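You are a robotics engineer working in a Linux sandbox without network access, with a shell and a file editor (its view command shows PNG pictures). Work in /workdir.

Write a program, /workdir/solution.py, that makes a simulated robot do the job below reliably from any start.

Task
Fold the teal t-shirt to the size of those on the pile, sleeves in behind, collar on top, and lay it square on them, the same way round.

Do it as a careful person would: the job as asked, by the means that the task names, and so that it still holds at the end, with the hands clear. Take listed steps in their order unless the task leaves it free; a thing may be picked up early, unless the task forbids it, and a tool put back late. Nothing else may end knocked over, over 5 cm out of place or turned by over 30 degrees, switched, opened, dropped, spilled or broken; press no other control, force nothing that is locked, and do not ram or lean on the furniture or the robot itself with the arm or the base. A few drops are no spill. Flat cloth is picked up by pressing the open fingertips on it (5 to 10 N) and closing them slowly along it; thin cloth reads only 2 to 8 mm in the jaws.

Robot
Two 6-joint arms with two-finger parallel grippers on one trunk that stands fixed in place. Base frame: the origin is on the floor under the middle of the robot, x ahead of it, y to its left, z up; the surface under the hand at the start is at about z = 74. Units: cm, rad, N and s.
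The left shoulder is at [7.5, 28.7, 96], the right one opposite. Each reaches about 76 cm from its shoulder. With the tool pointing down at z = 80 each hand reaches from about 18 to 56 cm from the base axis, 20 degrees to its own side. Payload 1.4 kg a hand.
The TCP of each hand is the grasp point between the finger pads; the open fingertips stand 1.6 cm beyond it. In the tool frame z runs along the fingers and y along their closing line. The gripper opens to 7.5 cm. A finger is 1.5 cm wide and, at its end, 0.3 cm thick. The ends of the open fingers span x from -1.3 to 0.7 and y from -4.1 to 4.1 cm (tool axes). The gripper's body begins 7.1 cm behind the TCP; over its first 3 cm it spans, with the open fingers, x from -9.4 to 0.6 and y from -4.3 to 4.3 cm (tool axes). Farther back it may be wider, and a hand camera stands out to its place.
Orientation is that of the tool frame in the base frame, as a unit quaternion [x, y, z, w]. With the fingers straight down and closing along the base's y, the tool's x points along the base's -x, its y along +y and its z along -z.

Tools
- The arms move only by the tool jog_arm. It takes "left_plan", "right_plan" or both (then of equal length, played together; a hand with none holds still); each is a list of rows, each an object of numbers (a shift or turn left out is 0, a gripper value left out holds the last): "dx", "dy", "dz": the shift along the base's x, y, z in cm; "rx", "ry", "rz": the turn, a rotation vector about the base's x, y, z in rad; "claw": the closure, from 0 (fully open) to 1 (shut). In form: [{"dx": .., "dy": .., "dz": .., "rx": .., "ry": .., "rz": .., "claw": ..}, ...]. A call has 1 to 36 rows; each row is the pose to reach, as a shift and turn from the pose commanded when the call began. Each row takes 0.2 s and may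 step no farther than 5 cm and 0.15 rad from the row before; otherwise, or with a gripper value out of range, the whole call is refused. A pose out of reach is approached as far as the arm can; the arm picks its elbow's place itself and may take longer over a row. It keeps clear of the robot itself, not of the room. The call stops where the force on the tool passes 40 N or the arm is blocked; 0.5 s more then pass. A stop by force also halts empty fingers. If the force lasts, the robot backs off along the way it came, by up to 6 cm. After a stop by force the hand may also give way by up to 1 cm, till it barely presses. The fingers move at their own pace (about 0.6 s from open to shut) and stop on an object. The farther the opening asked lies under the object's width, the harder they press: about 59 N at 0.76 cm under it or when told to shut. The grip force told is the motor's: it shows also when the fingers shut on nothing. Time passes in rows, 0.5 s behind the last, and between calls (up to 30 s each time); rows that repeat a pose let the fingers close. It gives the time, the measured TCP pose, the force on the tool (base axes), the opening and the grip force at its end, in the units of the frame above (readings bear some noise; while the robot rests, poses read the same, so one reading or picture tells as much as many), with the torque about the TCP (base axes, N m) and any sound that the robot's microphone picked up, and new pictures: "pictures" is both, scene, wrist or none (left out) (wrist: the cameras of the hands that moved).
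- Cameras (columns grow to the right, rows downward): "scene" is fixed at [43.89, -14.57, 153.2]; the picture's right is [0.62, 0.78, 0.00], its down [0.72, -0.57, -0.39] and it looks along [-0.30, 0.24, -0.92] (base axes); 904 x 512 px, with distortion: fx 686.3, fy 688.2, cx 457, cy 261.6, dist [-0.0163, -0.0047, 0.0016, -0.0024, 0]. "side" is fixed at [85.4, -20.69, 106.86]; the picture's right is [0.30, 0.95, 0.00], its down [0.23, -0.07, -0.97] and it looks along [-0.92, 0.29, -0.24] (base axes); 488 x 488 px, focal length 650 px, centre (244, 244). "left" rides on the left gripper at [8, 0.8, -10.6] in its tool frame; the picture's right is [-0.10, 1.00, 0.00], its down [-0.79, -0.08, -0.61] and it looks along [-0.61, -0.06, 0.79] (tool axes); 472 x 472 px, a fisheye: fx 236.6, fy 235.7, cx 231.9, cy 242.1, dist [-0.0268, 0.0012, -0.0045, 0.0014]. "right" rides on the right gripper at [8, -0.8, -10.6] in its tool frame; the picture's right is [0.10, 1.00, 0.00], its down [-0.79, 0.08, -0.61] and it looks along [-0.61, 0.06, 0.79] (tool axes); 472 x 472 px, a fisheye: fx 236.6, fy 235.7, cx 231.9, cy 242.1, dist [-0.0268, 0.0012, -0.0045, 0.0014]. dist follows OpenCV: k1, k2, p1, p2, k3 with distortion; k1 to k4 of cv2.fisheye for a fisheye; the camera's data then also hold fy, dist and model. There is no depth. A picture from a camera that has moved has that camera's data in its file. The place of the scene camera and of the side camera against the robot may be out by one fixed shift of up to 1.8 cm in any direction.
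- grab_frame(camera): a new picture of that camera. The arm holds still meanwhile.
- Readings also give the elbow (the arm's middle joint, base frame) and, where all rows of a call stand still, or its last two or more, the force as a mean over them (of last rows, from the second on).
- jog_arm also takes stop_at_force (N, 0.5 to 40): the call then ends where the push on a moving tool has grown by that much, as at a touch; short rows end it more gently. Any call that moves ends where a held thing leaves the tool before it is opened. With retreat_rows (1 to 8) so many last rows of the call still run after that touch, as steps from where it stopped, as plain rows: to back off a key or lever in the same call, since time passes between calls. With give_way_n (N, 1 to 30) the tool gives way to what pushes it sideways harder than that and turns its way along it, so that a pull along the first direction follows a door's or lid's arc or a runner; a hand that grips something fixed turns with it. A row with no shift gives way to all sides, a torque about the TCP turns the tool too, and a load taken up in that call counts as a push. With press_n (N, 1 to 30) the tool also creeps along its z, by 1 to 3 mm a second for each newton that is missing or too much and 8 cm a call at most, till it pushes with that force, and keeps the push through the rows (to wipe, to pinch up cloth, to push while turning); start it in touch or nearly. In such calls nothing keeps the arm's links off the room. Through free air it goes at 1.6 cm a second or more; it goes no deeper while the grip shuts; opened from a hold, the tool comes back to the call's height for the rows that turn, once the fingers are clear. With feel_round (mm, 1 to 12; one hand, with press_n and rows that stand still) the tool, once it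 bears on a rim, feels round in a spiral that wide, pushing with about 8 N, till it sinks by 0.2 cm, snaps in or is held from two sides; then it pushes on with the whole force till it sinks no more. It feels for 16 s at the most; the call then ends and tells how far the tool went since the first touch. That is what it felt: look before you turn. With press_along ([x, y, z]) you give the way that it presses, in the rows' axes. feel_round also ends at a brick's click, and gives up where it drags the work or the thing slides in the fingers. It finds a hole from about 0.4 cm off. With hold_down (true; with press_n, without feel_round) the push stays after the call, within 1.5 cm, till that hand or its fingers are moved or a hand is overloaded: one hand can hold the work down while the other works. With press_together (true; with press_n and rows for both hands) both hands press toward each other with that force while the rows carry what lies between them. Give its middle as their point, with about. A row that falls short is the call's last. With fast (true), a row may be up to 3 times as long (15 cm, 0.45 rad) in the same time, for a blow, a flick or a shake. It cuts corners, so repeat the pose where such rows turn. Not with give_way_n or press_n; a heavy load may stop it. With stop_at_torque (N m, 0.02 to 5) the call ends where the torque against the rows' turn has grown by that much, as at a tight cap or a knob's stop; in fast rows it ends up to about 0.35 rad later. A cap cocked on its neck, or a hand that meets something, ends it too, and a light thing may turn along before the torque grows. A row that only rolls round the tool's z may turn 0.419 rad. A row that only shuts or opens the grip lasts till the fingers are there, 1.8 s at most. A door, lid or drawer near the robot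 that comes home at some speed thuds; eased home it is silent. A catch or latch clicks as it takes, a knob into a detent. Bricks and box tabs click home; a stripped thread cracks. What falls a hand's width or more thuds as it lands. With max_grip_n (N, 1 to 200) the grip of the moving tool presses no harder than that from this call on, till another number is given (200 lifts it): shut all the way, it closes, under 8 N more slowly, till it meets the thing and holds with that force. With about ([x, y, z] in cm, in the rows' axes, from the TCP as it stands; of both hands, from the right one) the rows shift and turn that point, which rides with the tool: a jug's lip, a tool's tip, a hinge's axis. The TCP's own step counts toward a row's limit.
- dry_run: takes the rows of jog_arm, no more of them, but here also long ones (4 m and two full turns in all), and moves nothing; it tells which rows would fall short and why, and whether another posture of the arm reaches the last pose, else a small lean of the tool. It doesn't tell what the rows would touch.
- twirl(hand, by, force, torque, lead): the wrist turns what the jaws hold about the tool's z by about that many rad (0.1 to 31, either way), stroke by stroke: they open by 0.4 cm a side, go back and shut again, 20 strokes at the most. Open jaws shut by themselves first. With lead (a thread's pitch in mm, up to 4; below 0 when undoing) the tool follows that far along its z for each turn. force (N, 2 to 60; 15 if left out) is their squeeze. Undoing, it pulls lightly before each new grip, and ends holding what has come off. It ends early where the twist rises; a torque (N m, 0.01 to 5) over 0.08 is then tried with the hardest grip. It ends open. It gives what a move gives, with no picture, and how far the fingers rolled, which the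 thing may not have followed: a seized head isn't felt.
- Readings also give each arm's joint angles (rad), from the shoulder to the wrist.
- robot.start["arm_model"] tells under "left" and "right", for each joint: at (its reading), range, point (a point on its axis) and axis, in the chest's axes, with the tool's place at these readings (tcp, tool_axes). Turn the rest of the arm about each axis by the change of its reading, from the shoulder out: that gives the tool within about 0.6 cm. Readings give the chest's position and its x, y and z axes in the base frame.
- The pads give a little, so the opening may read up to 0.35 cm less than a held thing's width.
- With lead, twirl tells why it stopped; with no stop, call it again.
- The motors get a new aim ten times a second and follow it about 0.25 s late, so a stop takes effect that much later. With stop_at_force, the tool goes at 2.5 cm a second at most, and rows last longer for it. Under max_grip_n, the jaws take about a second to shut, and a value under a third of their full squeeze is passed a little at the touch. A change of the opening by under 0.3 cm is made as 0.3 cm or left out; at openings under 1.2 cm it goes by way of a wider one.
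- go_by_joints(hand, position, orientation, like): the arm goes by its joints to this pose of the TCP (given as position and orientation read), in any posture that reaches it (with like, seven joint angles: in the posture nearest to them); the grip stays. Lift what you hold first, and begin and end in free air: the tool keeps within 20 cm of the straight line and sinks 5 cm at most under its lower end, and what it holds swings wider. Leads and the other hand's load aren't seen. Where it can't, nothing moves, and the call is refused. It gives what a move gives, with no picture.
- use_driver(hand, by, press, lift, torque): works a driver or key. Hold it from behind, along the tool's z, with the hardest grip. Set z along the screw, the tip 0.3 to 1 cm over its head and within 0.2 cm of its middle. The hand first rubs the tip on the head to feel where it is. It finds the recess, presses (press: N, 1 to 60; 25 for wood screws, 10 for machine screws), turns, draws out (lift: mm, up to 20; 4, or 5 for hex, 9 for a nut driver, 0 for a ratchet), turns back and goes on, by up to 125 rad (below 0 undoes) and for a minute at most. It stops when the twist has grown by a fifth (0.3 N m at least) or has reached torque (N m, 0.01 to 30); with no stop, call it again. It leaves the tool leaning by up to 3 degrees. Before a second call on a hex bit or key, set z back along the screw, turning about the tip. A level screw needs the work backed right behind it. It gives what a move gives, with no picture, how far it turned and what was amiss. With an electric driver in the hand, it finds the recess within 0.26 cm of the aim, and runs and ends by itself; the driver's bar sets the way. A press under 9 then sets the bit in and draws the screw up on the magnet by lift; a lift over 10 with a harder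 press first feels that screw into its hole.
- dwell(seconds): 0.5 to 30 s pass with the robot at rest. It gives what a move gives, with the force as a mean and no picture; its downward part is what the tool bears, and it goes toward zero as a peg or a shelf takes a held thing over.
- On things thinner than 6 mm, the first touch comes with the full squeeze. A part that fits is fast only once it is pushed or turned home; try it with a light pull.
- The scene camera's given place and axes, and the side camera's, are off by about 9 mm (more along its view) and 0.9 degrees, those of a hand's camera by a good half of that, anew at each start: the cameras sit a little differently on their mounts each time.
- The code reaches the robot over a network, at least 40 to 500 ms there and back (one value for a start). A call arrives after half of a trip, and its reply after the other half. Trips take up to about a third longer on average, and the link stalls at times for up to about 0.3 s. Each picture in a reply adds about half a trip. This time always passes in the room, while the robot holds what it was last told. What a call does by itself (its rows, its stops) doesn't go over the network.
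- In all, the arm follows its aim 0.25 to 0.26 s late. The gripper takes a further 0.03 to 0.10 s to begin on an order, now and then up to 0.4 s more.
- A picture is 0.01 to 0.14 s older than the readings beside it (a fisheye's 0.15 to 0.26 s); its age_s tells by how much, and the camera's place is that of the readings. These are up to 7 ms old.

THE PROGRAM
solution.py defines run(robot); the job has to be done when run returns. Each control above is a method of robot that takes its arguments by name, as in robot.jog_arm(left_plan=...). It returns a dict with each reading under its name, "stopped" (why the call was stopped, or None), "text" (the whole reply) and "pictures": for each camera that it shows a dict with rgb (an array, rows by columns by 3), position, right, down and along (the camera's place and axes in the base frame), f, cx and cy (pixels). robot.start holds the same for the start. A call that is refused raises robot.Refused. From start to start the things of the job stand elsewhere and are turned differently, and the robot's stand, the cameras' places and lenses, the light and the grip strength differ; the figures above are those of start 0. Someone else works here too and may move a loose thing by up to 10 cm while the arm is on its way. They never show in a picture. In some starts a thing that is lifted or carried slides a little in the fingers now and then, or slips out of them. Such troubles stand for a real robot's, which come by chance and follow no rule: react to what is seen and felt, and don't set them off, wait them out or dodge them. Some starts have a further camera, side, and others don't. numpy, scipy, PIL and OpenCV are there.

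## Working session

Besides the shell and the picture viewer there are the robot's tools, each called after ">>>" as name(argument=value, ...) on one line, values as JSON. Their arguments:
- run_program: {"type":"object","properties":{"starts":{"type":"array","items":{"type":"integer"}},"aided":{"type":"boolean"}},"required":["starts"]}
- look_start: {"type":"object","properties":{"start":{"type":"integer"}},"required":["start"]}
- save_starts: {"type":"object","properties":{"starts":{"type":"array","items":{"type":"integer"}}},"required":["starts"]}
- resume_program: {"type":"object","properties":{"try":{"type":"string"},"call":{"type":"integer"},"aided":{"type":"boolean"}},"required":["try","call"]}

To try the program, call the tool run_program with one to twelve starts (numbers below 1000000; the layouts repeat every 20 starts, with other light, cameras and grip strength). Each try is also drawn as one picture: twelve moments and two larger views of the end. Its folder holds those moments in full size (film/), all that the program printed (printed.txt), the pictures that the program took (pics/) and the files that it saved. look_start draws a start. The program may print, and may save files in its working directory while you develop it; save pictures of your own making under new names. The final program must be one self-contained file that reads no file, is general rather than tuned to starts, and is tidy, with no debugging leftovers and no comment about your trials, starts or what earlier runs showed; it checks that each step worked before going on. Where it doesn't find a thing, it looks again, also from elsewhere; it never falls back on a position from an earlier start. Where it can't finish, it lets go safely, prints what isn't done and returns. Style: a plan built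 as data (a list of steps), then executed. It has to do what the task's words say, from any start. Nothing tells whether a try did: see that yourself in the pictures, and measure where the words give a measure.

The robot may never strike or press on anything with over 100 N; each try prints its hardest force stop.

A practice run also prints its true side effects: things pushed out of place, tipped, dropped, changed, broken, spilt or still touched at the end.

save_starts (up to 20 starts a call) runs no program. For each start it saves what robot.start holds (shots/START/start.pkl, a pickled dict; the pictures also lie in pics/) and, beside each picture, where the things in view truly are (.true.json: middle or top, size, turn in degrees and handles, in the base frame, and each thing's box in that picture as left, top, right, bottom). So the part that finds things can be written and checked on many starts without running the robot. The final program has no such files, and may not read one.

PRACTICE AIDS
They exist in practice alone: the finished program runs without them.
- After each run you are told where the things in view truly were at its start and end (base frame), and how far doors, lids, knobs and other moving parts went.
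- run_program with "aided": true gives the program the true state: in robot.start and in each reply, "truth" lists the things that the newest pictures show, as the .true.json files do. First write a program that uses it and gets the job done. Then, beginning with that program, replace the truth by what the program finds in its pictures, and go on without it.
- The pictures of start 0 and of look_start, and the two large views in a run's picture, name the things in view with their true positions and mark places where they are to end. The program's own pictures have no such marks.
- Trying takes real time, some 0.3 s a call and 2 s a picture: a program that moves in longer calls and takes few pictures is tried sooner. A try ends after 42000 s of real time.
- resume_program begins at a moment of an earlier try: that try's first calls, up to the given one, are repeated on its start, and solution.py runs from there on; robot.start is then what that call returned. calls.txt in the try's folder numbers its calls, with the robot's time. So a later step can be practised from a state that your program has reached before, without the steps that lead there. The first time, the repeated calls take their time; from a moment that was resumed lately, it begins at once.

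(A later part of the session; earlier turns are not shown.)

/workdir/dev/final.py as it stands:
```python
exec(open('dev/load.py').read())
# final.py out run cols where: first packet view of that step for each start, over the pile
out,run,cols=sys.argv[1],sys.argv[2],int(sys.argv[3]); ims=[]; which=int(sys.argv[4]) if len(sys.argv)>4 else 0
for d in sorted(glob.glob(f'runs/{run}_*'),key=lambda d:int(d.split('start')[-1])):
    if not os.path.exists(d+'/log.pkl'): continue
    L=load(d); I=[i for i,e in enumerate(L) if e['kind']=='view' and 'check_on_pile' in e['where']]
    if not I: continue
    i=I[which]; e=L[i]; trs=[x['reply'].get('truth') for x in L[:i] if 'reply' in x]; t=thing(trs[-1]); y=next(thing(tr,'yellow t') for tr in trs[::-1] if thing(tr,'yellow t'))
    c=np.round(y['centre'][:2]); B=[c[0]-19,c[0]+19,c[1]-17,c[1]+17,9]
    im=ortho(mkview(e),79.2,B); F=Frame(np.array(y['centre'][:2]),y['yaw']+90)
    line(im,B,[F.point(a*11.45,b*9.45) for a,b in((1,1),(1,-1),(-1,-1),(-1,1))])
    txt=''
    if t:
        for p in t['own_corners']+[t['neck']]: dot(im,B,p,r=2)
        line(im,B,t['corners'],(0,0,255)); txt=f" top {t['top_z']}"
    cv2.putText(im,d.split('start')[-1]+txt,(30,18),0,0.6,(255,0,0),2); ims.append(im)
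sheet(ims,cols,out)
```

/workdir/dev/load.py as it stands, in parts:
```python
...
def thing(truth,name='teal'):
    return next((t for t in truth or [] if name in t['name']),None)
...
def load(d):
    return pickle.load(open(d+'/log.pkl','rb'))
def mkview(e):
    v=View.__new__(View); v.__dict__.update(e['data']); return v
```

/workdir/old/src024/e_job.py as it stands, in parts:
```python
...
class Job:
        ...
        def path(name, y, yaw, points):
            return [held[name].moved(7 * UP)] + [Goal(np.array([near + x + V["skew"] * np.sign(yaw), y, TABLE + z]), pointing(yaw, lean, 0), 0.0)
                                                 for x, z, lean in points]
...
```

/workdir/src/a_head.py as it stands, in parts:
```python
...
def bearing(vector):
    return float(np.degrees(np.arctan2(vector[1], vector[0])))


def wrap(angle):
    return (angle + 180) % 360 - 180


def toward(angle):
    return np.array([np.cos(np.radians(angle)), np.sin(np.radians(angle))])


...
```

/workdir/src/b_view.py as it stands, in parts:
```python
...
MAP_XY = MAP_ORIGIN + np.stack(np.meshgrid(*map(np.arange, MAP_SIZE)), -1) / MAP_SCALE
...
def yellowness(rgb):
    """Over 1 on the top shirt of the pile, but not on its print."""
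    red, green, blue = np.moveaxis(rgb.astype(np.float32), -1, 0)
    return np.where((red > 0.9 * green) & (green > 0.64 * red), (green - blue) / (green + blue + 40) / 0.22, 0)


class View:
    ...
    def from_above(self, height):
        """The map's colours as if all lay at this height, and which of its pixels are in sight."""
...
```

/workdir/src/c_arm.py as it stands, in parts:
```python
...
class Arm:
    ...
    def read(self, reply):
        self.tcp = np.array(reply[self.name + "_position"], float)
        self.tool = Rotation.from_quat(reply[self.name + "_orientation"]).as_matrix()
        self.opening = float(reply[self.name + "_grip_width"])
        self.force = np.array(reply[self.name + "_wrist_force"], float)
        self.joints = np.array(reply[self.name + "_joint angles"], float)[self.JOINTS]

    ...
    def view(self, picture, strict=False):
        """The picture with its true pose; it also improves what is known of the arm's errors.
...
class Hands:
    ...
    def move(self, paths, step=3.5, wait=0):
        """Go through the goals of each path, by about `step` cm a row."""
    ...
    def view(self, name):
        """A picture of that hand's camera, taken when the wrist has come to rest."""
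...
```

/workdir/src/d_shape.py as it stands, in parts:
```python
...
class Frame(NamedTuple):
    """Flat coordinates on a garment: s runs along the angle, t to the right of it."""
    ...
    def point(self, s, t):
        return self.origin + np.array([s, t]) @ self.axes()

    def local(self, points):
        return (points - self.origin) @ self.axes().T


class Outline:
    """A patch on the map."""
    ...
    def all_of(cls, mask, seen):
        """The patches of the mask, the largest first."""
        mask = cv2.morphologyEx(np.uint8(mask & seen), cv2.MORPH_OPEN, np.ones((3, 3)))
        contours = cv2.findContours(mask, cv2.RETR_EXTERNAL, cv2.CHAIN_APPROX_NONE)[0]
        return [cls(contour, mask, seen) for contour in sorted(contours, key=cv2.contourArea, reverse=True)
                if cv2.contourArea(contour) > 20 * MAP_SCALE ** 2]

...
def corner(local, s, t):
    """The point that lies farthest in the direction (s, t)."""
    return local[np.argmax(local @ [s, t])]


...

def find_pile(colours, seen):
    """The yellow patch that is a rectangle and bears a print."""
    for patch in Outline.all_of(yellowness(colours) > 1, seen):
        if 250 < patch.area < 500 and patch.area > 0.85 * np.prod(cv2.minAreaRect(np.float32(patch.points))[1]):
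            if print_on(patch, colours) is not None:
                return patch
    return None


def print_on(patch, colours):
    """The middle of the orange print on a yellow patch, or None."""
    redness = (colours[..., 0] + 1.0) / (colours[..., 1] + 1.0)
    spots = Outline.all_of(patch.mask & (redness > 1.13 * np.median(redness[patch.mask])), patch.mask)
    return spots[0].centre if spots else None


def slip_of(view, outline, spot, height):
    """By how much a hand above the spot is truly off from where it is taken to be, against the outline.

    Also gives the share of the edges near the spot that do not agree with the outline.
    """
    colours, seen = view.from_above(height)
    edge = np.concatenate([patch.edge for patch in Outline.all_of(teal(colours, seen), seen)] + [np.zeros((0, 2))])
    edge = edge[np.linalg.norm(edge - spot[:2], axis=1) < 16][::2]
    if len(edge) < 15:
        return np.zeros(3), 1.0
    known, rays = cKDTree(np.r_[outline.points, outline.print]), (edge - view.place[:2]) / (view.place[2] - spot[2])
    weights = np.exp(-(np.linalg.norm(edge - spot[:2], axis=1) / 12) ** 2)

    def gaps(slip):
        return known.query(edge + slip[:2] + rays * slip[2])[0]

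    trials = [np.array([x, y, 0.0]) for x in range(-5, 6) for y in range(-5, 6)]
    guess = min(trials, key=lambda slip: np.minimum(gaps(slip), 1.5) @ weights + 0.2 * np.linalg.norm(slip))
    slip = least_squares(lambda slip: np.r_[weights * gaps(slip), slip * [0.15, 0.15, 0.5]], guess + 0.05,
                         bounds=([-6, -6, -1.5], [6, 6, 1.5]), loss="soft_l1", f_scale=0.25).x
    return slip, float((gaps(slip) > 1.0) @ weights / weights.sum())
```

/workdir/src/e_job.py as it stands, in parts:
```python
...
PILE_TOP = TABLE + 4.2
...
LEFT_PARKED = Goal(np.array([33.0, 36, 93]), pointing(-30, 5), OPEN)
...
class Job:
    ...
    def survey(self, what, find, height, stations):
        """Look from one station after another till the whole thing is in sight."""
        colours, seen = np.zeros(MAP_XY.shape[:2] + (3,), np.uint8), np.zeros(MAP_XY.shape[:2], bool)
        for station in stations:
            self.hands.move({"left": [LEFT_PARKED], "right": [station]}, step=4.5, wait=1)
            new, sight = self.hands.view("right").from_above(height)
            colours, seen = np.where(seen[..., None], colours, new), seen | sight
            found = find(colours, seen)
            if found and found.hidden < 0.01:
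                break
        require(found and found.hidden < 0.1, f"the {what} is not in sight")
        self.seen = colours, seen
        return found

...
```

```bash
cd /workdir && cat dev/hm.py; python dev/hm.py 027; python dev/final.py view/f.jpg 027 4; python dev/ln.py 026 027; python dev/hd.py 027
```

```text
exec(open('dev/load.py').read())
# hm.py RUN: the halved shirt before the carry, pinch spots (red), true hem corners (yellow), strip's outline shifted by the drag (white)
ims=[]
for d in sorted(glob.glob(f'runs/{sys.argv[1]}_*'),key=lambda d:int(d.split('start')[-1])):
    if not os.path.exists(d+'/log.pkl'): continue
    L=load(d); K=[i for i,e in enumerate(L) if e.get('tag')=='carry']
    if not K: continue
    k=K[0]; c=L[k]; i=max(i for i,e in enumerate(L[:k]) if e['kind']=='view' and 'check_halved' in e['where'])
    box=Frame(np.array(c['box'][0]),c['box'][1]); o=np.round(box.origin); B=[o[0]-16,o[0]+16,o[1]-16,o[1]+17,9]
    im=ortho(mkview(L[i]),75.5,B); t=thing(L[i-1]['reply'].get('truth'))
    own=box.local(np.array(t['own_corners'])[:,:2])
    for p in t['own_corners'][:2]: dot(im,B,p,r=3)
    for p in t['own_corners'][2:]: dot(im,B,p,(255,255,255),r=2)
    sp={h:np.array(v) for h,v in c['spots'].items()}
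    for h in sp: dot(im,B,box.point(*sp[h]),(0,0,255),3)
    line(im,B,t['corners'],(0,0,255))
    st=[e for e in L[:k] if e.get('tag')=='strip'][-1]
    j=next(j for j in range(k,len(L)) if L[j].get('tag')=='held'); 
    print(d[-4:],'len %.1f w %.1f'%(c['length'],c['width']),'spots',sp['left'],sp['right'],'hem',own[0],own[1],'strip',np.round(st['length'],1),np.array(st['widths']),'held',np.round(list(L[j]['widths'].values()),2),'slip',[np.array(e['slip']) for e in L[k:j] if e.get('tag')=='slip'])
    cv2.putText(im,d[-4:],(30,18),0,0.6,(255,0,0),2); ims.append(im)
sheet(ims,4,'view/m.jpg')
4082 len 24.1 w 21.6 spots [ 3.6 -8.2] [3.4 8.5] hem [ 4.5 -3.5] [4.1 3.9] strip 43.3 [18.2 18.  17.8 17.8 17.8] held [0.6 0.8] slip [array([ 0.6, -1. , -0.5]), array([0.4, 0.2, 0.1])]
4104 len 23.3 w 20.1 spots [ 4.3 -7.2] [4.1 7.4] hem [ 4.6 -4.6] [5.6 4.3] strip 43.3 [18.3 18.  17.8 18.8 19.7] held [0.6 0.8] slip [array([ 0.8, -0.8, -0.5]), array([0.2, 0.4, 0.1])]
4125 len 24.2 w 20.8 spots [ 3.4 -7.2] [3.2 7.8] hem [ 4.2 -3.9] [4.4 3.7] strip 44.0 [19.1 18.9 18.6 18.7 19.2] held [0.6 0.8] slip [array([ 0.4, -0.7, -0.6]), array([ 0.2, -0. ,  0. ])]
4174 len 23.3 w 19.7 spots [ 4.2 -7.1] [4.  7.3] hem [ 5.  -5.2] [5.1 2.7] strip 43.2 [18.  17.8 17.8 17.9 19.1] held [0.4 0.8] slip [array([ 0.7, -1.1, -0.6]), array([ 0.2, -0.3,  0.7])]
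4195 len 24.0 w 19.2 spots [ 3.6 -6.5] [3.4 7.3] hem [ 4.2 -4.3] [4.3 5. ] strip 44.1 [18.  17.8 17.9 18.1 18.8] held [0.8 0.9] slip [array([ 0.4, -1.2, -0.4]), array([0.3, 0.7, 0.1])]
4216 len 23.3 w 20.5 spots [ 4.2 -7.3] [4.  7.7] hem [ 5.1 -2.9] [4.7 4. ] strip 43.2 [18.4 18.3 18.4 18.1 17.8] held [0.4 0.8] slip [array([ 0.2, -0.9, -0.4]), array([0.3, 0.3, 0.6])]
4238 len 24.2 w 19.4 spots [ 3.5 -7. ] [3.3 7.1] hem [ 5.  -4.5] [4.1 3.5] strip 43.5 [18.  17.8 17.5 17.8 18.2] held [0.8 0.7] slip [array([ 0.4, -0.2, -0.4]), array([ 0.3, -0.1,  0.1])]
3843 v0 len 22.8 | table L 21.9 R 22.1 neck 22.5, 1.8 hem 16.9 w 19.0/19.5 h 3.3 | pile L 19.7 R 20.3 neck 20.1, 1.6 hem 15.3 w 19.4/19.6 h 4.8
3868 v1 len 22.0 | table L 20.4 R 21.1 neck 21.4, 1.4 hem 17.2 w 17.1/19.1 h 3.5 | pile L 20.7 R 19.1 neck 20.0, 1.2 hem 15.7 w 18.0/19.0 h 5.1
3891 v2 len 23.0 | table L 22.0 R 22.6 neck 22.7, 0.8 hem 16.9 w 16.2/18.8 h 4.8 | pile L 19.7 R 21.9 neck 21.4, 1.4 hem 15.4 w 18.0/18.9 h 4.6
3917 v3 len 23.0 | table L 21.7 R 22.9 neck 22.9, 1.3 hem 17.0 w 17.3/18.9 h 3.8 | pile L 20.9 R 20.5 neck 21.4, 0.9 hem 16.2 w 18.4/18.7 h 3.9
3920 v4 len 22.4 | table L 21.0 R 21.5 neck 21.8, 1.0 hem 17.8 w 17.7/19.0 h 3.5 | pile L 20.9 R 20.0 neck 20.7, 0.8 hem 17.0 w 18.2/19.0 h 4.3
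3946 v5 len 23.2 | table L 21.1 R 24.0 neck 22.7, 2.6 hem 16.4 w 14.6/17.7 h 4.0 | pile L 19.9 R 23.3 neck 21.3, 1.6 hem 15.6 w 14.4/17.5 h 4.4
3961 v6 len 22.2 | table L 20.8 R 21.8 neck 22.0, 1.0 hem 17.6 w 19.1/18.8 h 3.7 | pile L 19.7 R 21.2 neck 20.6, 0.3 hem 15.9 w 19.3/19.7 h 3.7
3987 v7 len 22.9 | table L 20.7 R 22.7 neck 21.9, 1.0 hem 16.7 w 16.2/18.5 h 4.3 | pile L 20.4 R 19.6 neck 20.0, 1.0 hem 15.2 w 17.2/18.7 h 5.0
4009 v8 len 22.8 | table L 21.2 R 22.0 neck 22.4, 1.0 hem 16.7 w 18.8/19.1 h 3.8 | pile L 19.1 R 20.7 neck 20.4, 0.8 hem 14.7 w 18.7/18.9 h 3.9
4039 v9 len 23.2 | table L 22.5 R 24.4 neck 23.2, 2.8 hem 16.4 w 15.1/17.8 h 3.9 | pile L 20.2 R 20.9 neck 21.3, 2.3 hem 14.8 w 17.5/17.9 h 4.7
4053 v10 len 22.1 | table L 21.2 R 21.2 neck 21.8, 0.8 hem 17.6 w 18.3/18.8 h 4.0 | pile L 21.1 R 19.9 neck 21.3,-0.2 hem 17.3 w 20.0/18.7 h 3.7
4070 v11 len 22.3 | table L 21.4 R 21.1 neck 22.1, 1.0 hem 16.7 w 18.5/19.8 h 3.5 | pile L 20.5 R 20.9 neck 21.0, 0.8 hem 16.1 w 18.9/20.0 h 4.0
4082 v0 len 24.1 | table L 23.0 R 22.6 neck 23.9, 0.5 hem 15.8 w 20.6/17.8 h 3.7 | pile L 20.9 R 19.6 neck 21.8, 0.9 hem 14.5 w 22.2/18.3 h 3.7
4104 v1 len 23.3 | table L 22.6 R 23.1 neck 23.2, 1.5 hem 16.4 w 17.3/18.8 h 3.5 | pile L 21.1 R 21.3 neck 22.2, 1.6 hem 15.9 w 19.8/18.8 h 3.9
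4125 v2 len 24.2 | table L 23.1 R 22.8 neck 23.7, 1.1 hem 15.4 w 17.6/18.7 h 3.7 | pile L 20.3 R 21.1 neck 20.4, 0.9 hem 13.9 w 17.7/18.8 h 4.1
4174 v4 len 23.3 | table L 21.8 R 23.1 neck 22.8, 2.1 hem 16.1 w 17.2/18.7 h 3.6 | pile L 20.5 R 21.5 neck 21.6, 1.9 hem 15.3 w 19.1/18.8 h 3.9
4195 v5 len 24.0 | table L 23.2 R 22.7 neck 24.1, 1.7 hem 15.7 w 17.0/18.4 h 3.5 | pile L 21.6 R 21.8 neck 21.6, 0.5 hem 15.3 w 17.4/17.8 h 4.1
4216 v6 len 23.3 | table L 21.9 R 24.3 neck 22.6, 2.5 hem 15.9 w 15.8/18.7 h 4.3 | pile L 20.7 R 20.2 neck 21.5, 1.6 hem 15.1 w 20.1/18.8 h 4.6
4238 v7 len 24.2 | table L 22.3 R 23.2 neck 23.6, 0.3 hem 16.1 w 17.0/18.7 h 3.6 | pile L 21.0 R 22.8 neck 22.5, 0.0 hem 15.4 w 17.3/18.8 h 3.4
4271 v9 len 23.8 | table L 22.5 R 22.4 neck 23.3, 1.3 hem 15.4 w 17.6/18.5 h 4.2 | pile L 19.3 R 21.7 neck 21.2, 1.2 hem 14.5 w 19.2/19.5 h 4.2
4287 v10 len 24.2 | table L 22.8 R 22.7 neck 23.7, 1.7 hem 15.4 w 17.4/19.0 h 3.5 | pile L 22.6 R 20.9 neck 19.8, 0.9 hem 9.1 w 17.3/19.1 h 5.1
4300 v11 len 23.7 | table L 22.6 R 24.6 neck 22.9, 2.4 hem 15.5 w 15.0/19.6 h 4.1 | pile L 21.0 R 20.7 neck 22.2, 1.1 hem 14.8 w 19.2/19.8 h 4.1
027 4082 a 5.3 b 4.5 | L in 0.6 down 0.9 w 0.56>0.47 sag  4 | R in -0.0 (top 3.0) down 0.8 w 0.75>0.72 sag  4  [[[-160, 28], [-15, 24]]]
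027 4104 a 5.1 b 4.6 | L in 2.5 down 0.3 w 0.62>0.44 sag  4 | R in 1.5 (top 2.1) down 1.6 w 0.81>0.79 sag  3  [[[-160, 28], [-15, 24]]]
027 4125 a 4.8 b 5.8 | L in 1.5 down 0.7 w 0.62>0.54 sag  2 | R in 1.7 (top 2.7) down 1.1 w 0.81>0.73 sag  3  [[[-160, 28], [-15, 24]]]
027 4174 a 4.5 b 6.1 | L in 2.6 down 0.8 w 0.40>0.40 sag  4 | R in 1.5 (top 1.7) down 1.1 w 0.75>0.73 sag  3  [[[-165, 32], [-10, 28]]]
027 4195 a 4.6 b 3.1 | L in 2.4 down 0.6 w 0.80>0.49 sag  2 | R in 0.8 (top 2.7) down 0.9 w 0.91>0.80 sag  2  [[[-160, 28], [-15, 24]]]
027 4216 a 5.5 b 4.0 | L in 1.0 down 0.9 w 0.44>0.41 sag  4 | R in 0.4 (top 0.5) down 0.7 w 0.79>0.77 sag  4  [[[-160, 28], [-15, 24]]]
027 4238 a 4.4 b 5.7 | L in 1.9 down 1.5 w 0.76>0.73 sag  3 | R in 2.1 (top 2.4) down 0.8 w 0.73>0.70 sag  3  [[[-160, 28], [-15, 24]]]
027 4271 a 4.5 b 6.3 | L in 2.3 down 1.2 w 0.63>0.60 sag  2 | R in 1.7 (top 2.4) down 0.3 w 0.81>0.81 sag  3  [[[-160, 28], [-15, 24]]]
027 4287 a 4.9 b 6.0 | L in 1.8 down 0.8 w 0.43>0.43 sag 17 | R in 0.8 (top 2.0) down 0.2 w 0.78>0.78 sag  5 DROP [[[-160, 28], [-15, 24]]]
027 4300 a 4.7 b 5.7 | L in 1.7 down 1.2 w 0.48>0.48 sag  2 | R in 2.2 (top 0.5) down 0.9 w 0.81>0.79 sag  3  [[[-160, 28], [-15, 24]]]Traceback (most recent call last):
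  File "/workdir/dev/hm.py", line 18, in <module>
    j=next(j for j in range(k,len(L)) if L[j].get('tag')=='held');
StopIteration
```

View /workdir/view/f.jpg

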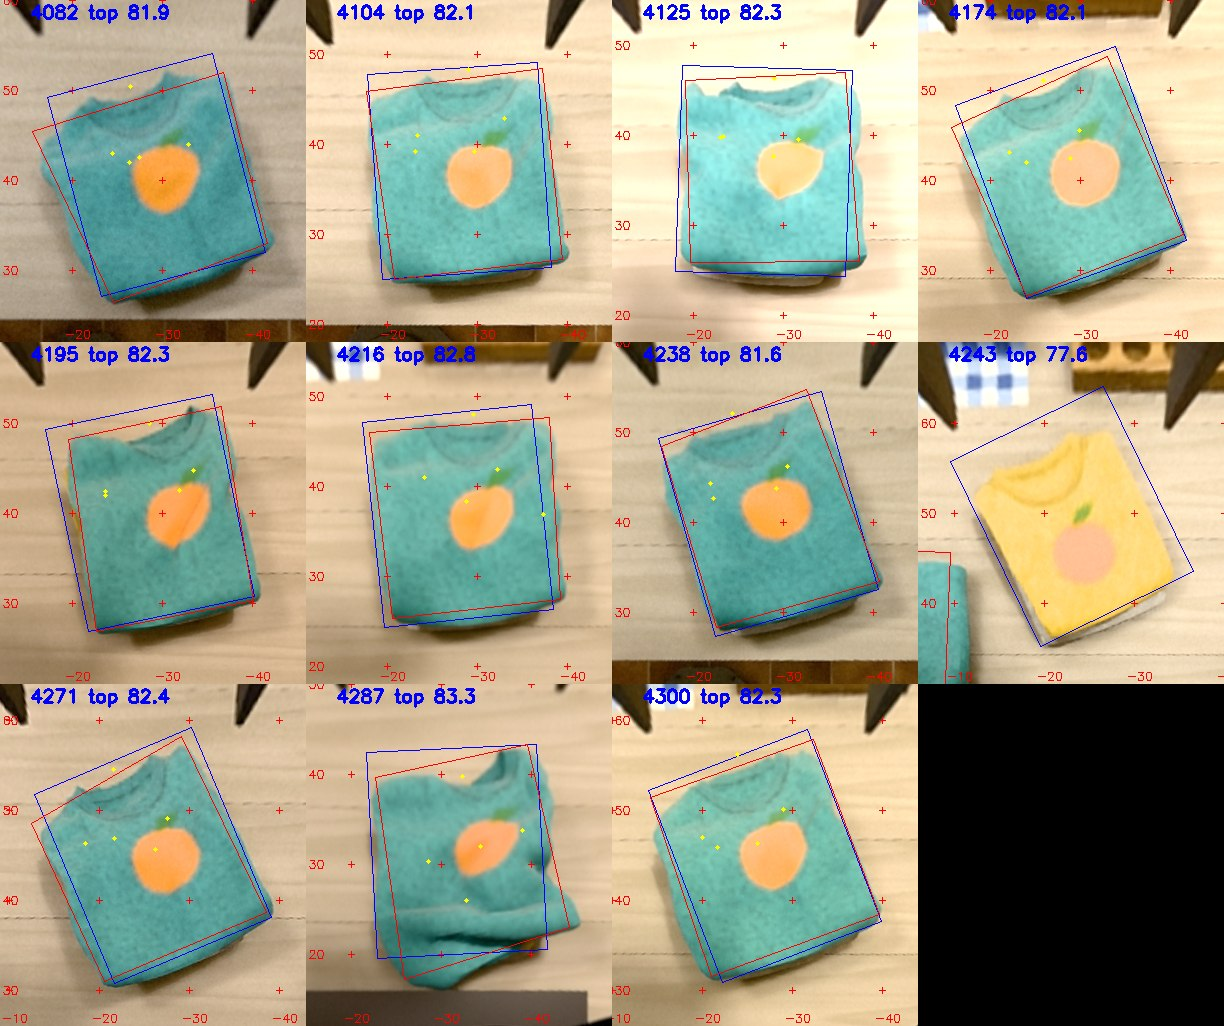

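```bash
cd /workdir && cat > dev/p4.py <<'E'
exec(open('dev/load.py').read())
D=pickle.load(open('view/piles.pkl','rb'))
def print_on2(patch, colours):
    inner = cv2.erode(np.uint8(patch.mask), np.ones((13, 13))) > 0
    redness = cv2.GaussianBlur((colours[..., 0] + 1.0) / (colours[..., 1] + 1.0), (0, 0), 1.5)
    plain, red = np.percentile(redness[inner], [40, 93])
    spots = Outline.all_of(redness > (plain + red) / 2, inner)
    return (spots[0].centre, spots[0].area, red/plain, spots[0].area/(np.pi*cv2.minEnclosingCircle(np.float32(spots[0].points))[1]**2)) if spots else None
for gain in (0.6,1,1.15,1.3):
  good=[];bad=[];miss=0
  for d,i,c,s,ctr,yaw in D[::2]:
    c=np.clip(c*gain,0,255).astype(np.uint8); hit=0
    for p in Outline.all_of(yellowness(c)>1,s):
        if 200<p.area<700:
            r=print_on2(p,c); rect=p.area/np.prod(cv2.minAreaRect(np.float32(p.points))[1])
            if np.linalg.norm(p.centre-ctr)<6:
                if p.hidden>0.01: hit=1; continue
                if r: hit=1; good.append([p.area,rect,r[1],r[2],r[3],np.linalg.norm(r[0]-p.centre),wrap(bearing(p.centre-r[0])-yaw)])
            elif r: bad.append([p.area,rect,r[1],r[2],r[3],np.linalg.norm(r[0]-p.centre)])
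    if not hit: miss+=1; print('miss',d,i,gain,np.median(c[np.linalg.norm(MAP_XY-ctr-6*toward(yaw+90),axis=-1)<2],0))
  np.set_printoptions(precision=2)
  print(gain,len(good),miss,'\n',np.percentile(good,[0,2,50,100],axis=0),'\nbad',len(bad),'\n',np.percentile(bad,[0,50,98,100],axis=0) if bad else '')
E
python dev/p4.py 2>&1 | cut -c1-150 | head -90; python - <<'E'
import os; os.chdir('/workdir')
exec(open('dev/load.py').read())
L=load('runs/027_start4238'); T=[e['reply']['truth'] for e in L if 'reply' in e and thing(e['reply'].get('truth'))][-1]
print(thing(T)); print(thing(T,'yellow t'))
E
```

```text
0.6 126 0 
 [[353.38   0.9   39.25   1.15   0.94   2.28  -8.53]
 [355.75   0.91  40.16   1.17   0.95   2.3   -6.99]
 [368.06   0.93  41.69   1.26   0.97   2.49  -4.45]
 [375.69   0.95  43.25   1.37   1.     2.67  -1.53]] 
bad 110 
 [[248.56   0.6   23.81   1.01   0.14   4.29]
 [541.75   0.87  57.88   1.08   0.36  10.54]
 [667.43   0.96  96.75   1.12   0.6   11.45]
 [680.31   0.97 130.12   1.18   0.62  11.82]]
1 125 0 
 [[357.81   0.88  39.44   1.15   0.95   2.26  -8.21]
 [359.98   0.9   40.15   1.17   0.95   2.29  -7.21]
 [371.75   0.92  41.69   1.26   0.98   2.48  -4.49]
 [384.69   0.94  43.31   1.37   1.     2.67  -0.97]] 
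bad 107 
 [[267.25   0.58  23.44   1.01   0.15   4.3 ]
 [559.94   0.89  70.06   1.09   0.35  10.68]
 [679.93   0.96 104.54   1.12   0.55  11.58]
 [694.06   0.97 151.44   1.17   0.67  11.81]]
1.15 125 0 
 [[358.56   0.88  36.19   1.08   0.49   2.24 -20.89]
 [360.47   0.9   39.69   1.15   0.89   2.25  -8.25]
 [372.44   0.92  41.94   1.19   0.97   2.46  -4.57]
 [386.5    0.94  62.     1.34   0.99   4.18  -1.01]] 
bad 108 
 [[275.44   0.59  25.94   1.02   0.15   4.38]
 [548.75   0.88  71.34   1.09   0.35  10.52]
 [676.84   0.96 125.21   1.22   0.6   11.56]
 [684.75   0.97 145.44   1.33   0.67  11.73]]
miss runs/027_start4125 97 1.3 [255. 255. 115.]
1.3 123 1 
 [[358.88   0.87  27.56   1.02   0.52   2.12 -22.26]
 [359.68   0.9   36.33   1.08   0.54   2.16 -15.74]
 [373.12   0.92  40.94   1.18   0.96   2.43  -4.72]
 [387.12   0.95  81.31   1.29   0.99   5.04  -0.37]] 
bad 109 
 [[275.19   0.59  22.69   1.02   0.15   1.1 ]
 [557.81   0.88  74.88   1.11   0.34  10.07]
 [678.6    0.96 155.99   1.38   0.55  11.41]
 [686.19   0.97 185.75   1.49   0.63  11.64]]
{'name': 'teal t-shirt', 'centre': [40.6, -33.1, 79.3], 'corners': [[31.5, -44.1, 79.2], [54.1, -40.3, 78.6], [50.9, -23.3, 77.8], [30.1, -25.4, 78.7]], 'top_z': 81.6, 'own_corners': [[45.9, -27.8, 79.0], [46.1, -36.6, 79.0], [44.1, -27.9, 79.3], [43.9, -34.9, 79.8]], 'lies_open': 0.31, 'neck': [53.2, -31.7, 78.0]}
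{'name': 'folded yellow t-shirt', 'centre': [41.3, -33.5, 77.1], 'size': [18.9, 22.9, 2.1], 'yaw': -85.0, 'tilt': 0, 'foot_top_z': [76.1, 78.2]}
```

```bash
cd /workdir && cat dev/zw.py; for s in 4125 4195 4238 4300; do ls runs/027_start$s/pics | grep -c side.png; done; grep -v miss runs/027_start4238/log.txt | grep -A14 "# carry" | cut -c1-230
```

```text
exec(open('dev/load.py').read())
# zw.py H cams idx starts...: whole film frames (upper part of the fisheye)
H=int(sys.argv[1]); cams=sys.argv[2].split(','); idx=[int(i) for i in sys.argv[3].split(',')]; ims=[]
for d in sys.argv[4:]:
    L=load(glob.glob('runs/*'+d)[-1]); E=[e for e in L if e['kind']=='jog_arm' and e['reply'].get('pictures') and 'spy' not in e['where']]
    for c in cams:
        for i in idx:
            if i>=len(E) or c not in E[i]['reply']['pictures']: ims.append(np.zeros((int(H*0.8),H,3),np.uint8)); continue
            p=E[i]['reply']['pictures'][c]; im=np.uint8((p['rgb'][...,::-1]/255.)**0.65*255)
            if c in HANDS: im=im[:350,16:456]
            else:
                m=tealness(cv2.blur(p['rgb'],(5,5)))>1.5; r,q=np.nonzero(m); w=300 if c=='side' else 450; h=int(w*.8)
                x=int(np.clip((np.mean(q) if len(q) else 0)-w/2,0,im.shape[1]-w)); y=int(np.clip((np.mean(r) if len(r) else 0)-h/2,0,im.shape[0]-h)); im=im[y:y+h,x:x+w]
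            im=cv2.resize(np.ascontiguousarray(im),(H,int(H*0.8)),interpolation=cv2.INTER_AREA); cv2.putText(im,f"{d} {i} {c}",(3,14),0,0.5,(0,255,255),1); ims.append(im)
n=len(idx)*len(cams)
sheet(ims,n if n*H<=1500 else len(idx),'view/s.jpg')
1
1
1
1
  # carry {'box': [[34.95, 3.02], 92.0], 'length': 24.18, 'width': 19.36, 'spots': {'left': [3.5, -7.0], 'right': [3.3, 7.1]}, 'pile': [[40.55, -28.63], 16.43]}
44 dry_run carry_over/first_possible/can_do t=None real=1813 stop=None
  # dry {'text': 'every row is in reach'}
  # chosen {'choice': [[-160, 28], [-15, 24]]}
45 jog_arm carry_over/handle/aim_at/move/jog t=95.0 real=1821 stop=None | l n=14 p=[28.01, 6.86, 81.9] F=[-0.1, 0.7, 1.4] w=6.18 g=0.0 | r n=14 p=[41.69, 6.46, 82.36] F=[-3.7, -3.3, -1.6] w=5.99 g=0.0
46 grab_frame carry_over/handle/aim_at/view t=None real=1823 stop=None
  # slip {'name': 'left', 'slip': [0.39, -0.23, -0.39], 'doubt': 0.06, 'goal': [27.84, 6.28, 74.6]}
47 grab_frame carry_over/handle/aim_at/view t=None real=1826 stop=None
  # slip {'name': 'right', 'slip': [0.3, -0.07, 0.11], 'doubt': 0.0, 'goal': [41.92, 6.57, 74.6]}
48 jog_arm carry_over/handle/pinch/move/jog t=98.6 real=1903 stop=None | l n=9 p=[27.39, 7.08, 75.94] F=[-0.1, -0.5, 9.0] w=6.18 g=0.0 | r n=9 p=[41.38, 6.71, 76.58] F=[-0.2, -1.4, 11.4] w=5.99 g=0.0
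49 jog_arm carry_over/handle/pinch/move/jog t=100.4 real=2025 stop=None | l n=2 p=[28.07, 6.51, 76.16] F=[0.1, 1.4, 6.8] w=0.76 g=29.6 | r n=2 p=[40.04, 6.85, 76.67] F=[-4.5, -0.9, 11.2] w=0.73 g=43.2
  # held {'widths': {'left': 0.76, 'right': 0.73}}
50 jog_arm carry_over/handle/move/jog t=103.0 real=2202 stop=None | l n=9 p=[28.51, -1.54, 94.94] F=[3.6, -1.0, -2.2] w=0.73 g=29.3 | r n=9 p=[41.04, -3.72, 93.82] F=[-3.2, 0.4, -1.3] w=0.7 g=42.1
51 jog_arm carry_over/handle/move/jog t=107.2 real=2483 stop=None | l n=15 p=[24.9, -23.7, 99.26] F=[0.2, -0.8, -3.1] w=0.7 g=26.8 | r n=15 p=[27.66, -37.44, 98.14] F=[0.7, 4.0, 0.8] w=0.68 g=40.9
52 jog_arm carry_over/handle/move/jog t=109.6 real=2634 stop=None | l n=6 p=[35.11, -21.64, 90.79] F=[-0.7, 0.4, -1.2] w=0.7 g=26.7 | r n=6 p=[37.59, -35.11, 89.1] F=[-1.4, 2.5, 2.8] w=0.68 g=41.3
```

```bash
cd /workdir && python dev/zw.py 250 left,right 2,3,4 4125 4195 4238 4300
```

```text
(no output)
```

View /workdir/view/s.jpg

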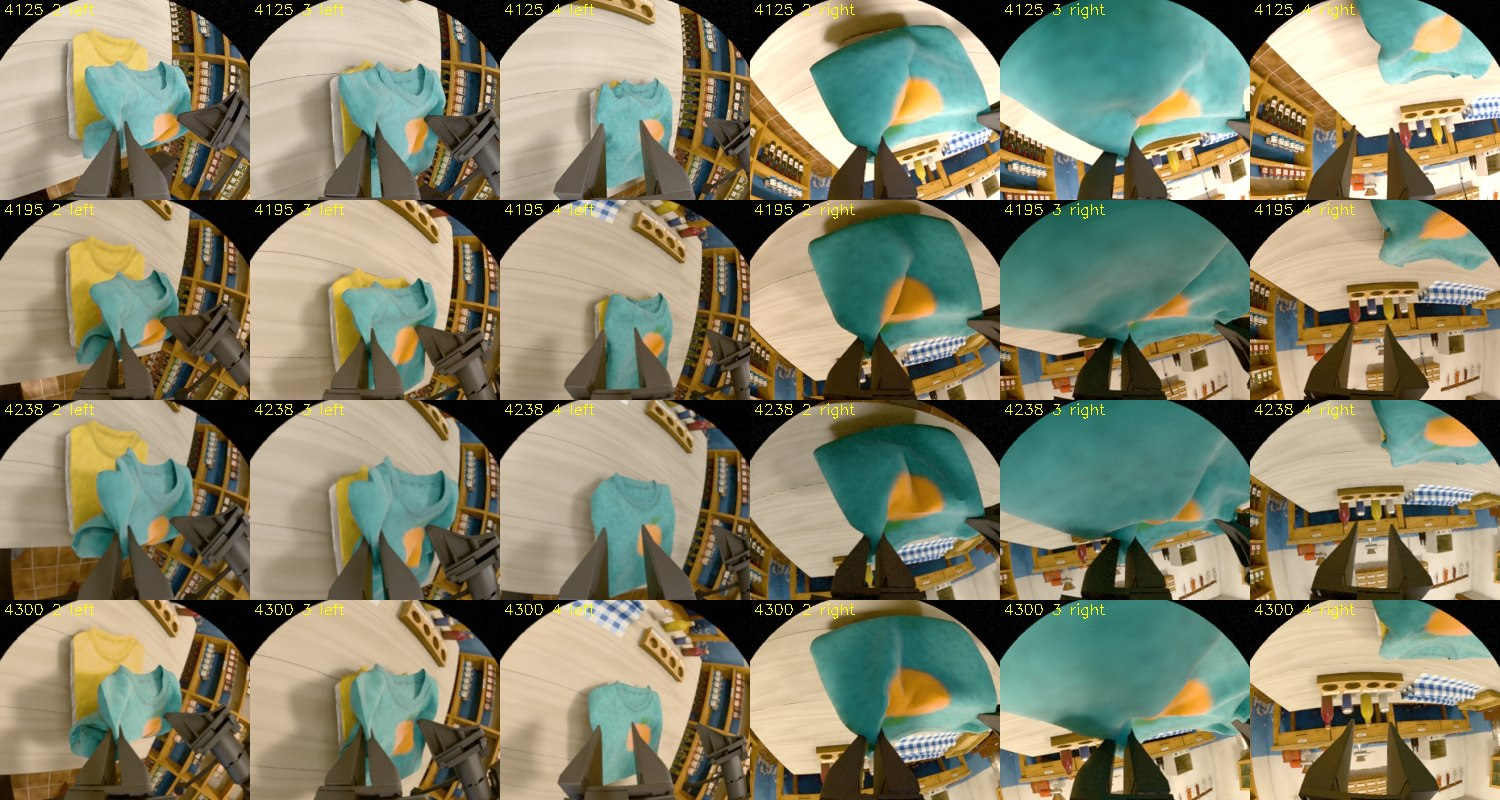

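```bash
cd /workdir && cat > dev/p5.py <<'E'
exec(open('dev/load.py').read())
for run in sys.argv[1:]:
  R=[]
  for d in sorted(glob.glob(f'runs/{run}_*'),key=lambda d:int(d.split('start')[-1])):
    if not os.path.exists(d+'/log.pkl'): continue
    L=load(d); I=lambda t:[i for i,e in enumerate(L) if e.get('tag')==t]
    if not I('carry'): continue
    tr=lambda i: next(thing(x['reply'].get('truth')) for x in L[:i][::-1] if 'reply' in x and thing(x['reply'].get('truth')))
    row=[]
    for tag in ('flat','half','carry'):
        t=tr(I(tag)[0]); F=Frame(np.array(t['centre'][:2]),90); c=F.local(np.array(t['corners'])[:,:2]); c=np.array([corner(c,a,b) for a,b in((1,-1),(1,1),(-1,1),(-1,-1))])
        P=np.array([F.point(*p) for p in c])
        if tag=='carry': G=Frame(P[2:].mean(0),bearing(P[2]-P[3])+90); row+=[*G.local(np.array(t['neck'][:2])),*G.local(P[0]),*G.local(P[1]),G.local(P[2])[1]*2,G.angle]
        elif tag=='half': G=Frame(P[3],bearing(P[0]-P[3])); row+=[G.local(np.array(t['neck'][:2]))[1],*G.local(P[2]),G.local(P[1])[1],G.angle]
        else: G=Frame(P[3],bearing(P[0]-P[3])); row+=[G.local(np.array(t['neck'][:2]))[1],G.angle]
    R.append(row); print(d[-4:],np.array(row))
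  print('mean',np.mean(R,0),'\nsd  ',np.std(R,0))
print('flat: neck t, ang | strip: neck t, far shoulder s,t, hem width, ang | halved: neck s,t, FL s,t, FR s,t, fold width, ang')
E
python dev/p5.py 026 027; sed -i 's/j=next(j for j in range(k,len(L)) if L\[j\].get(.tag.)==.held.); $//; /^    print/d' dev/hm.py; python dev/hm.py 027
```

```text
3843 [ 8.6 90.8 10.6 -1.  18.6 19.5 88.9 22.4  2.5 21.9 -8.8 22.1 10.2 19.5 88.5]
3868 [ 8.1 90.8  9.  -0.7 17.1 18.9 88.3 21.4  1.5 20.4 -8.5 21.1  8.6 19.1 84.3]
3891 [ 9.  90.3  9.7 -0.9 17.6 17.4 88.5 22.7  1.4 22.  -7.5 22.6  8.7 18.8 87.9]
3917 [ 9.7 90.4  9.9 -1.  17.9 19.1 89.2 22.9  1.  21.7 -8.9 22.9  8.3 18.9 88.5]
3920 [ 8.2 90.5  9.9 -1.  18.6 18.2 90.  21.8  1.6 20.9 -8.2 21.5  9.5 19.  86.1]
3946 [10.2 91.1 10.6 -3.  15.9 18.  90.  22.8  1.9 21.2 -8.  24.   6.6 17.7 91.3]
3961 [ 7.8 92.6  9.7 -0.8 19.4 19.  89.4 22.   1.1 20.8 -9.5 21.8  9.6 18.8 84.8]
3987 [ 8.8 90.8  9.6 -1.8 17.6 18.7 90.7 21.9 -0.1 20.7 -9.1 22.6  7.  18.5 89.4]
4009 [ 8.4 91.   8.9 -1.1 17.5 18.1 90.  22.4  1.  21.2 -9.4 22.   9.4 19.1 85.2]
4039 [10.  88.6 10.6 -0.9 17.7 18.6 87.9 23.2  3.1 22.4 -7.3 24.4  7.9 17.8 88.7]
4053 [ 5.2 95.4 10.3 -0.5 20.1 19.8 87.4 21.8  0.  21.2 -9.9 21.2  8.4 18.8 88.2]
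4070 [ 8.9 89.6 10.2  0.1 18.8 18.1 86.5 22.   1.8 21.3 -8.5 21.1 10.  19.8 81.6]
mean [ 8.6 91.   9.9 -1.1 18.1 18.6 88.9 22.3  1.4 21.3 -8.6 22.3  8.7 18.8 87. ] 
sd   [1.2 1.6 0.6 0.7 1.1 0.7 1.2 0.5 0.9 0.6 0.8 1.  1.1 0.6 2.6]
4082 [ 7.8 92.9  9.5 -0.8 19.5 17.9 89.7 23.8  1.4 23.  -9.5 22.5 11.1 17.8 87.7]
4104 [ 9.5 89.7 10.3 -0.4 18.1 19.7 87.2 23.2  1.9 22.6 -8.2 23.1  9.  18.8 80.2]
4125 [10.2 90.8 10.3 -0.9 18.3 18.6 89.  23.7  2.2 23.  -7.7 22.8  9.9 18.7 88.8]
4174 [ 9.3 91.3 10.2 -1.3 17.7 19.4 90.1 22.8  1.9 21.8 -8.7 23.1  8.4 18.7 82.3]
4195 [ 9.4 89.9 10.1 -0.8 17.9 18.5 88.  23.9  3.5 23.1 -6.8 22.7 10.2 18.5 89.7]
4216 [ 9.7 90.8 10.2 -1.2 18.2 17.6 89.9 22.7  1.6 21.9 -8.8 24.2  6.9 18.7 86. ]
4238 [ 8.5 93.1  9.6 -1.4 17.5 18.4 91.1 23.6  0.5 22.3 -8.3 23.2  8.7 18.7 90.6]
4243 [  7.4  91.8   9.3  -0.7  19.8  18.6  88.4  22.8   0.2  21.4 -10.2  22.2   9.8  20.   88. ]
4271 [ 9.8 90.7 10.3 -1.4 18.2 18.8 89.  23.2  2.7 22.4 -7.5 22.4 10.1 18.5 93.7]
4287 [ 9.3 90.  10.3 -0.9 19.  18.4 90.4 23.6  2.6 22.7 -7.8 22.7  9.6 19.  89.4]
4300 [ 9.4 90.3  9.9 -1.  17.9 18.8 89.7 23.   1.7 22.7 -8.3 24.5  6.7 19.6 83. ]
mean [ 9.1 91.  10.  -1.  18.4 18.6 89.3 23.3  1.8 22.5 -8.4 23.   9.1 18.8 87.2] 
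sd   [0.8 1.1 0.3 0.3 0.7 0.6 1.1 0.4 0.9 0.5 0.9 0.7 1.3 0.6 3.8]
flat: neck t, ang | strip: neck t, far shoulder s,t, hem width, ang | halved: neck s,t, FL s,t, FR s,t, fold width, ang
```

View /workdir/view/m.jpg

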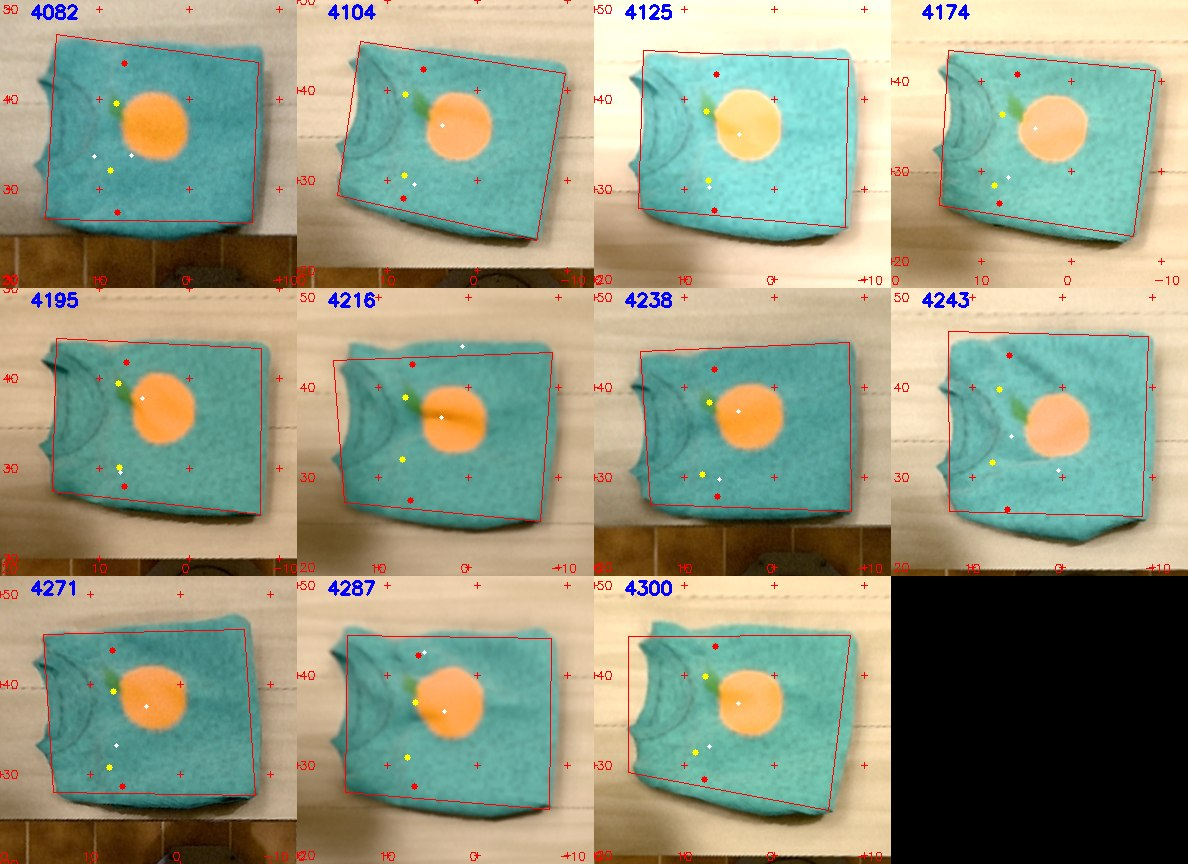

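```bash
cd /workdir && python - <<'E'
import re
p='src/d_shape.py'; s=open(p).read()
a=s.index('def find_pile'); b=s.index('def slip_of')
s=s[:a]+'''def find_pile(colours, seen):
    """The yellow patch that is a rectangle and bears a print."""
    for patch in Outline.all_of(yellowness(colours) > 1, seen):
        if 250 < patch.area < 500 and patch.area > 0.85 * np.prod(cv2.minAreaRect(np.float32(patch.points))[1]):
            if print_on(patch, colours) is not None:
                return patch
    return None


def print_on(patch, colours):
    """The middle of the round, orange print on a yellow patch, or None."""
    inner = cv2.erode(np.uint8(patch.mask), np.ones((13, 13))) > 0
    redness = cv2.GaussianBlur((colours[..., 0] + 1.0) / (colours[..., 1] + 1.0), (0, 0), 1.5)
    for spot in Outline.all_of(redness > np.percentile(redness[inner], [40, 93]).mean(), inner):
        if spot.area > 0.8 * np.pi * cv2.minEnclosingCircle(np.float32(spot.points))[1] ** 2:
            return spot.centre
    return None


'''+s[b:]
open(p,'w').write(s)
p='src/e_job.py'; s=open(p).read()
s=s.replace('''        for station in stations:
            self.hands.move({"left": [LEFT_PARKED], "right": [station]}, step=4.5, wait=1)
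            new, sight = self.hands.view("right").from_above(height)
            colours, seen = np.where(seen[..., None], colours, new), seen | sight
''','''        found = None
        for station in stations:
            self.hands.move({"left": [LEFT_PARKED], "right": [station]}, step=4.5, wait=1)
            new, sight = self.hands.view("right").from_above(height)
            kept = seen & bool(found)
            colours, seen = np.where(kept[..., None], colours, new), kept | sight
''')
open(p,'w').write(s)
E
cat > dev/p6.py <<'E'
exec(open('dev/load.py').read())
D=pickle.load(open('view/piles.pkl','rb')); n=0
for d,i,c,s,ctr,yaw in D:
    p=find_pile(c,s)
    if p is None or np.linalg.norm(p.centre-ctr)>4: print(d,i,p and p.centre)
L=load('runs/027_start4152')
for e in [e for e in L if e['kind']=='view' and 'look_at_pile' in e['where']][:4]:
    c,s=mkview(e).from_above(PILE_TOP-1.2); p=find_pile(c,s); print(p and (p.centre,print_on(p,c)))
E
python dev/p6.py; cat dev/probe.py | head -45
```

```text
runs/022_start3107 10 None
runs/025_start3787 10 None
runs/026_start3987 10 None
runs/027_start4125 6 None
(array([ 37.5, -39.7]), array([ 35.1, -38.8]))
(array([ 37.7, -39.6]), array([ 35.2, -38.8]))
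(array([ 37.6, -39.9]), array([ 35.2, -39. ]))
(array([ 37.2, -39.8]), array([ 35., -39.]))

# ---- dry-run probe
class _Done(Exception): pass
def canned(job, near, y, pile):
    F = Frame(np.array([near + 9.6, y]), 90)
    P = [F.point(*p) for p in [(0, -5.2), (1.4, 0), (0, 5.2), (1.6, 9.6), (42.6, 9), (42.6, -9), (1.6, -9.6)]]
    m = cv2.fillPoly(np.zeros(MAP_XY.shape[:2], np.uint8), [np.int32((np.array(P) - MAP_ORIGIN) * MAP_SCALE)], 1) > 0
    job.shirt = Outline.all_of(m, np.ones_like(m))[0]
    job.pile, job.size, job.room = Frame(np.array(pile[:2], float), pile[2]), np.array([22.9, 18.9]), (15, 63)
def _all(self, plan, choices, pinching=True):
    res = ''
    for choice in choices:
        try: paths = plan(*choice)
        except OutOfReach as t: res += ' U' + str(t)[4]; continue
        full = {name: [path[0].moved(6 * UP), path[0]._replace(push=PRESS)] + path[1:] if pinching else path for name, path in paths.items()}
        if self.hands.can_do(full): res += ' ok'; continue
        text = LOG[-1]['text']; open('texts.txt', 'a').write(f"{choice} {text}\n")
        res += ' ' + '|'.join(re.findall(r"rows? ([\d\- ,toand]+)", text)[:1]).replace(' ', '')[:12] + ('B' if 'body' in text else 'A' if 'other arm' in text else '?')
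    open('probe.txt', 'a').write(res + '\n')
    raise _Done
def canned_packet(job, near, y):
    F = Frame(np.array([near + 9.6, y]), -90)
    P = [F.point(*p) for p in [(0, -5.2), (1.4, 0), (0, 5.2), (1.6, 9.6), (22, 9.6), (22, -9.6), (1.6, -9.6)]]
    m = cv2.fillPoly(np.zeros(MAP_XY.shape[:2], np.uint8), [np.int32((np.array(P) - MAP_ORIGIN) * MAP_SCALE)], 1) > 0
    job.shirt = Outline.all_of(m, np.ones_like(m))[0]
def run(robot):
    number = int(os.getcwd().split('start')[-1].split('_')[0]); base = dict(V)
    job = Job(robot); Job.first_possible = _all
    job.hands.move({"left": [LEFT_PARKED], "right": [Goal(np.array([35.0, -30, 100]), pointing(0, 14), OPEN)]}, step=4.5)
    near, y, pile = CASES[(number // 20) % len(CASES)]
    open('probe.txt', 'a').write(f"case {near, y, pile}\n")
    for step, variants in PROBES:
        for i, v in enumerate(variants):
            V.clear(); V.update(base); V.update(v); canned(job, near, y, pile)
            if step == 'carry_over': canned_packet(job, near, V['hem_y'] + V['over'])
            open('probe.txt', 'a').write(f"{step[:4]} v{i}:")
            try: getattr(job, step)()
            except _Done: pass
CASES = [(23, -16, (38, -30, 12)), (26.5, -16, (43, -29, 22)), (25, -16, (36, -31, -10))]
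PROBES = [('fold_in_half', HALF), ('carry_over', VARIANTS)]
```

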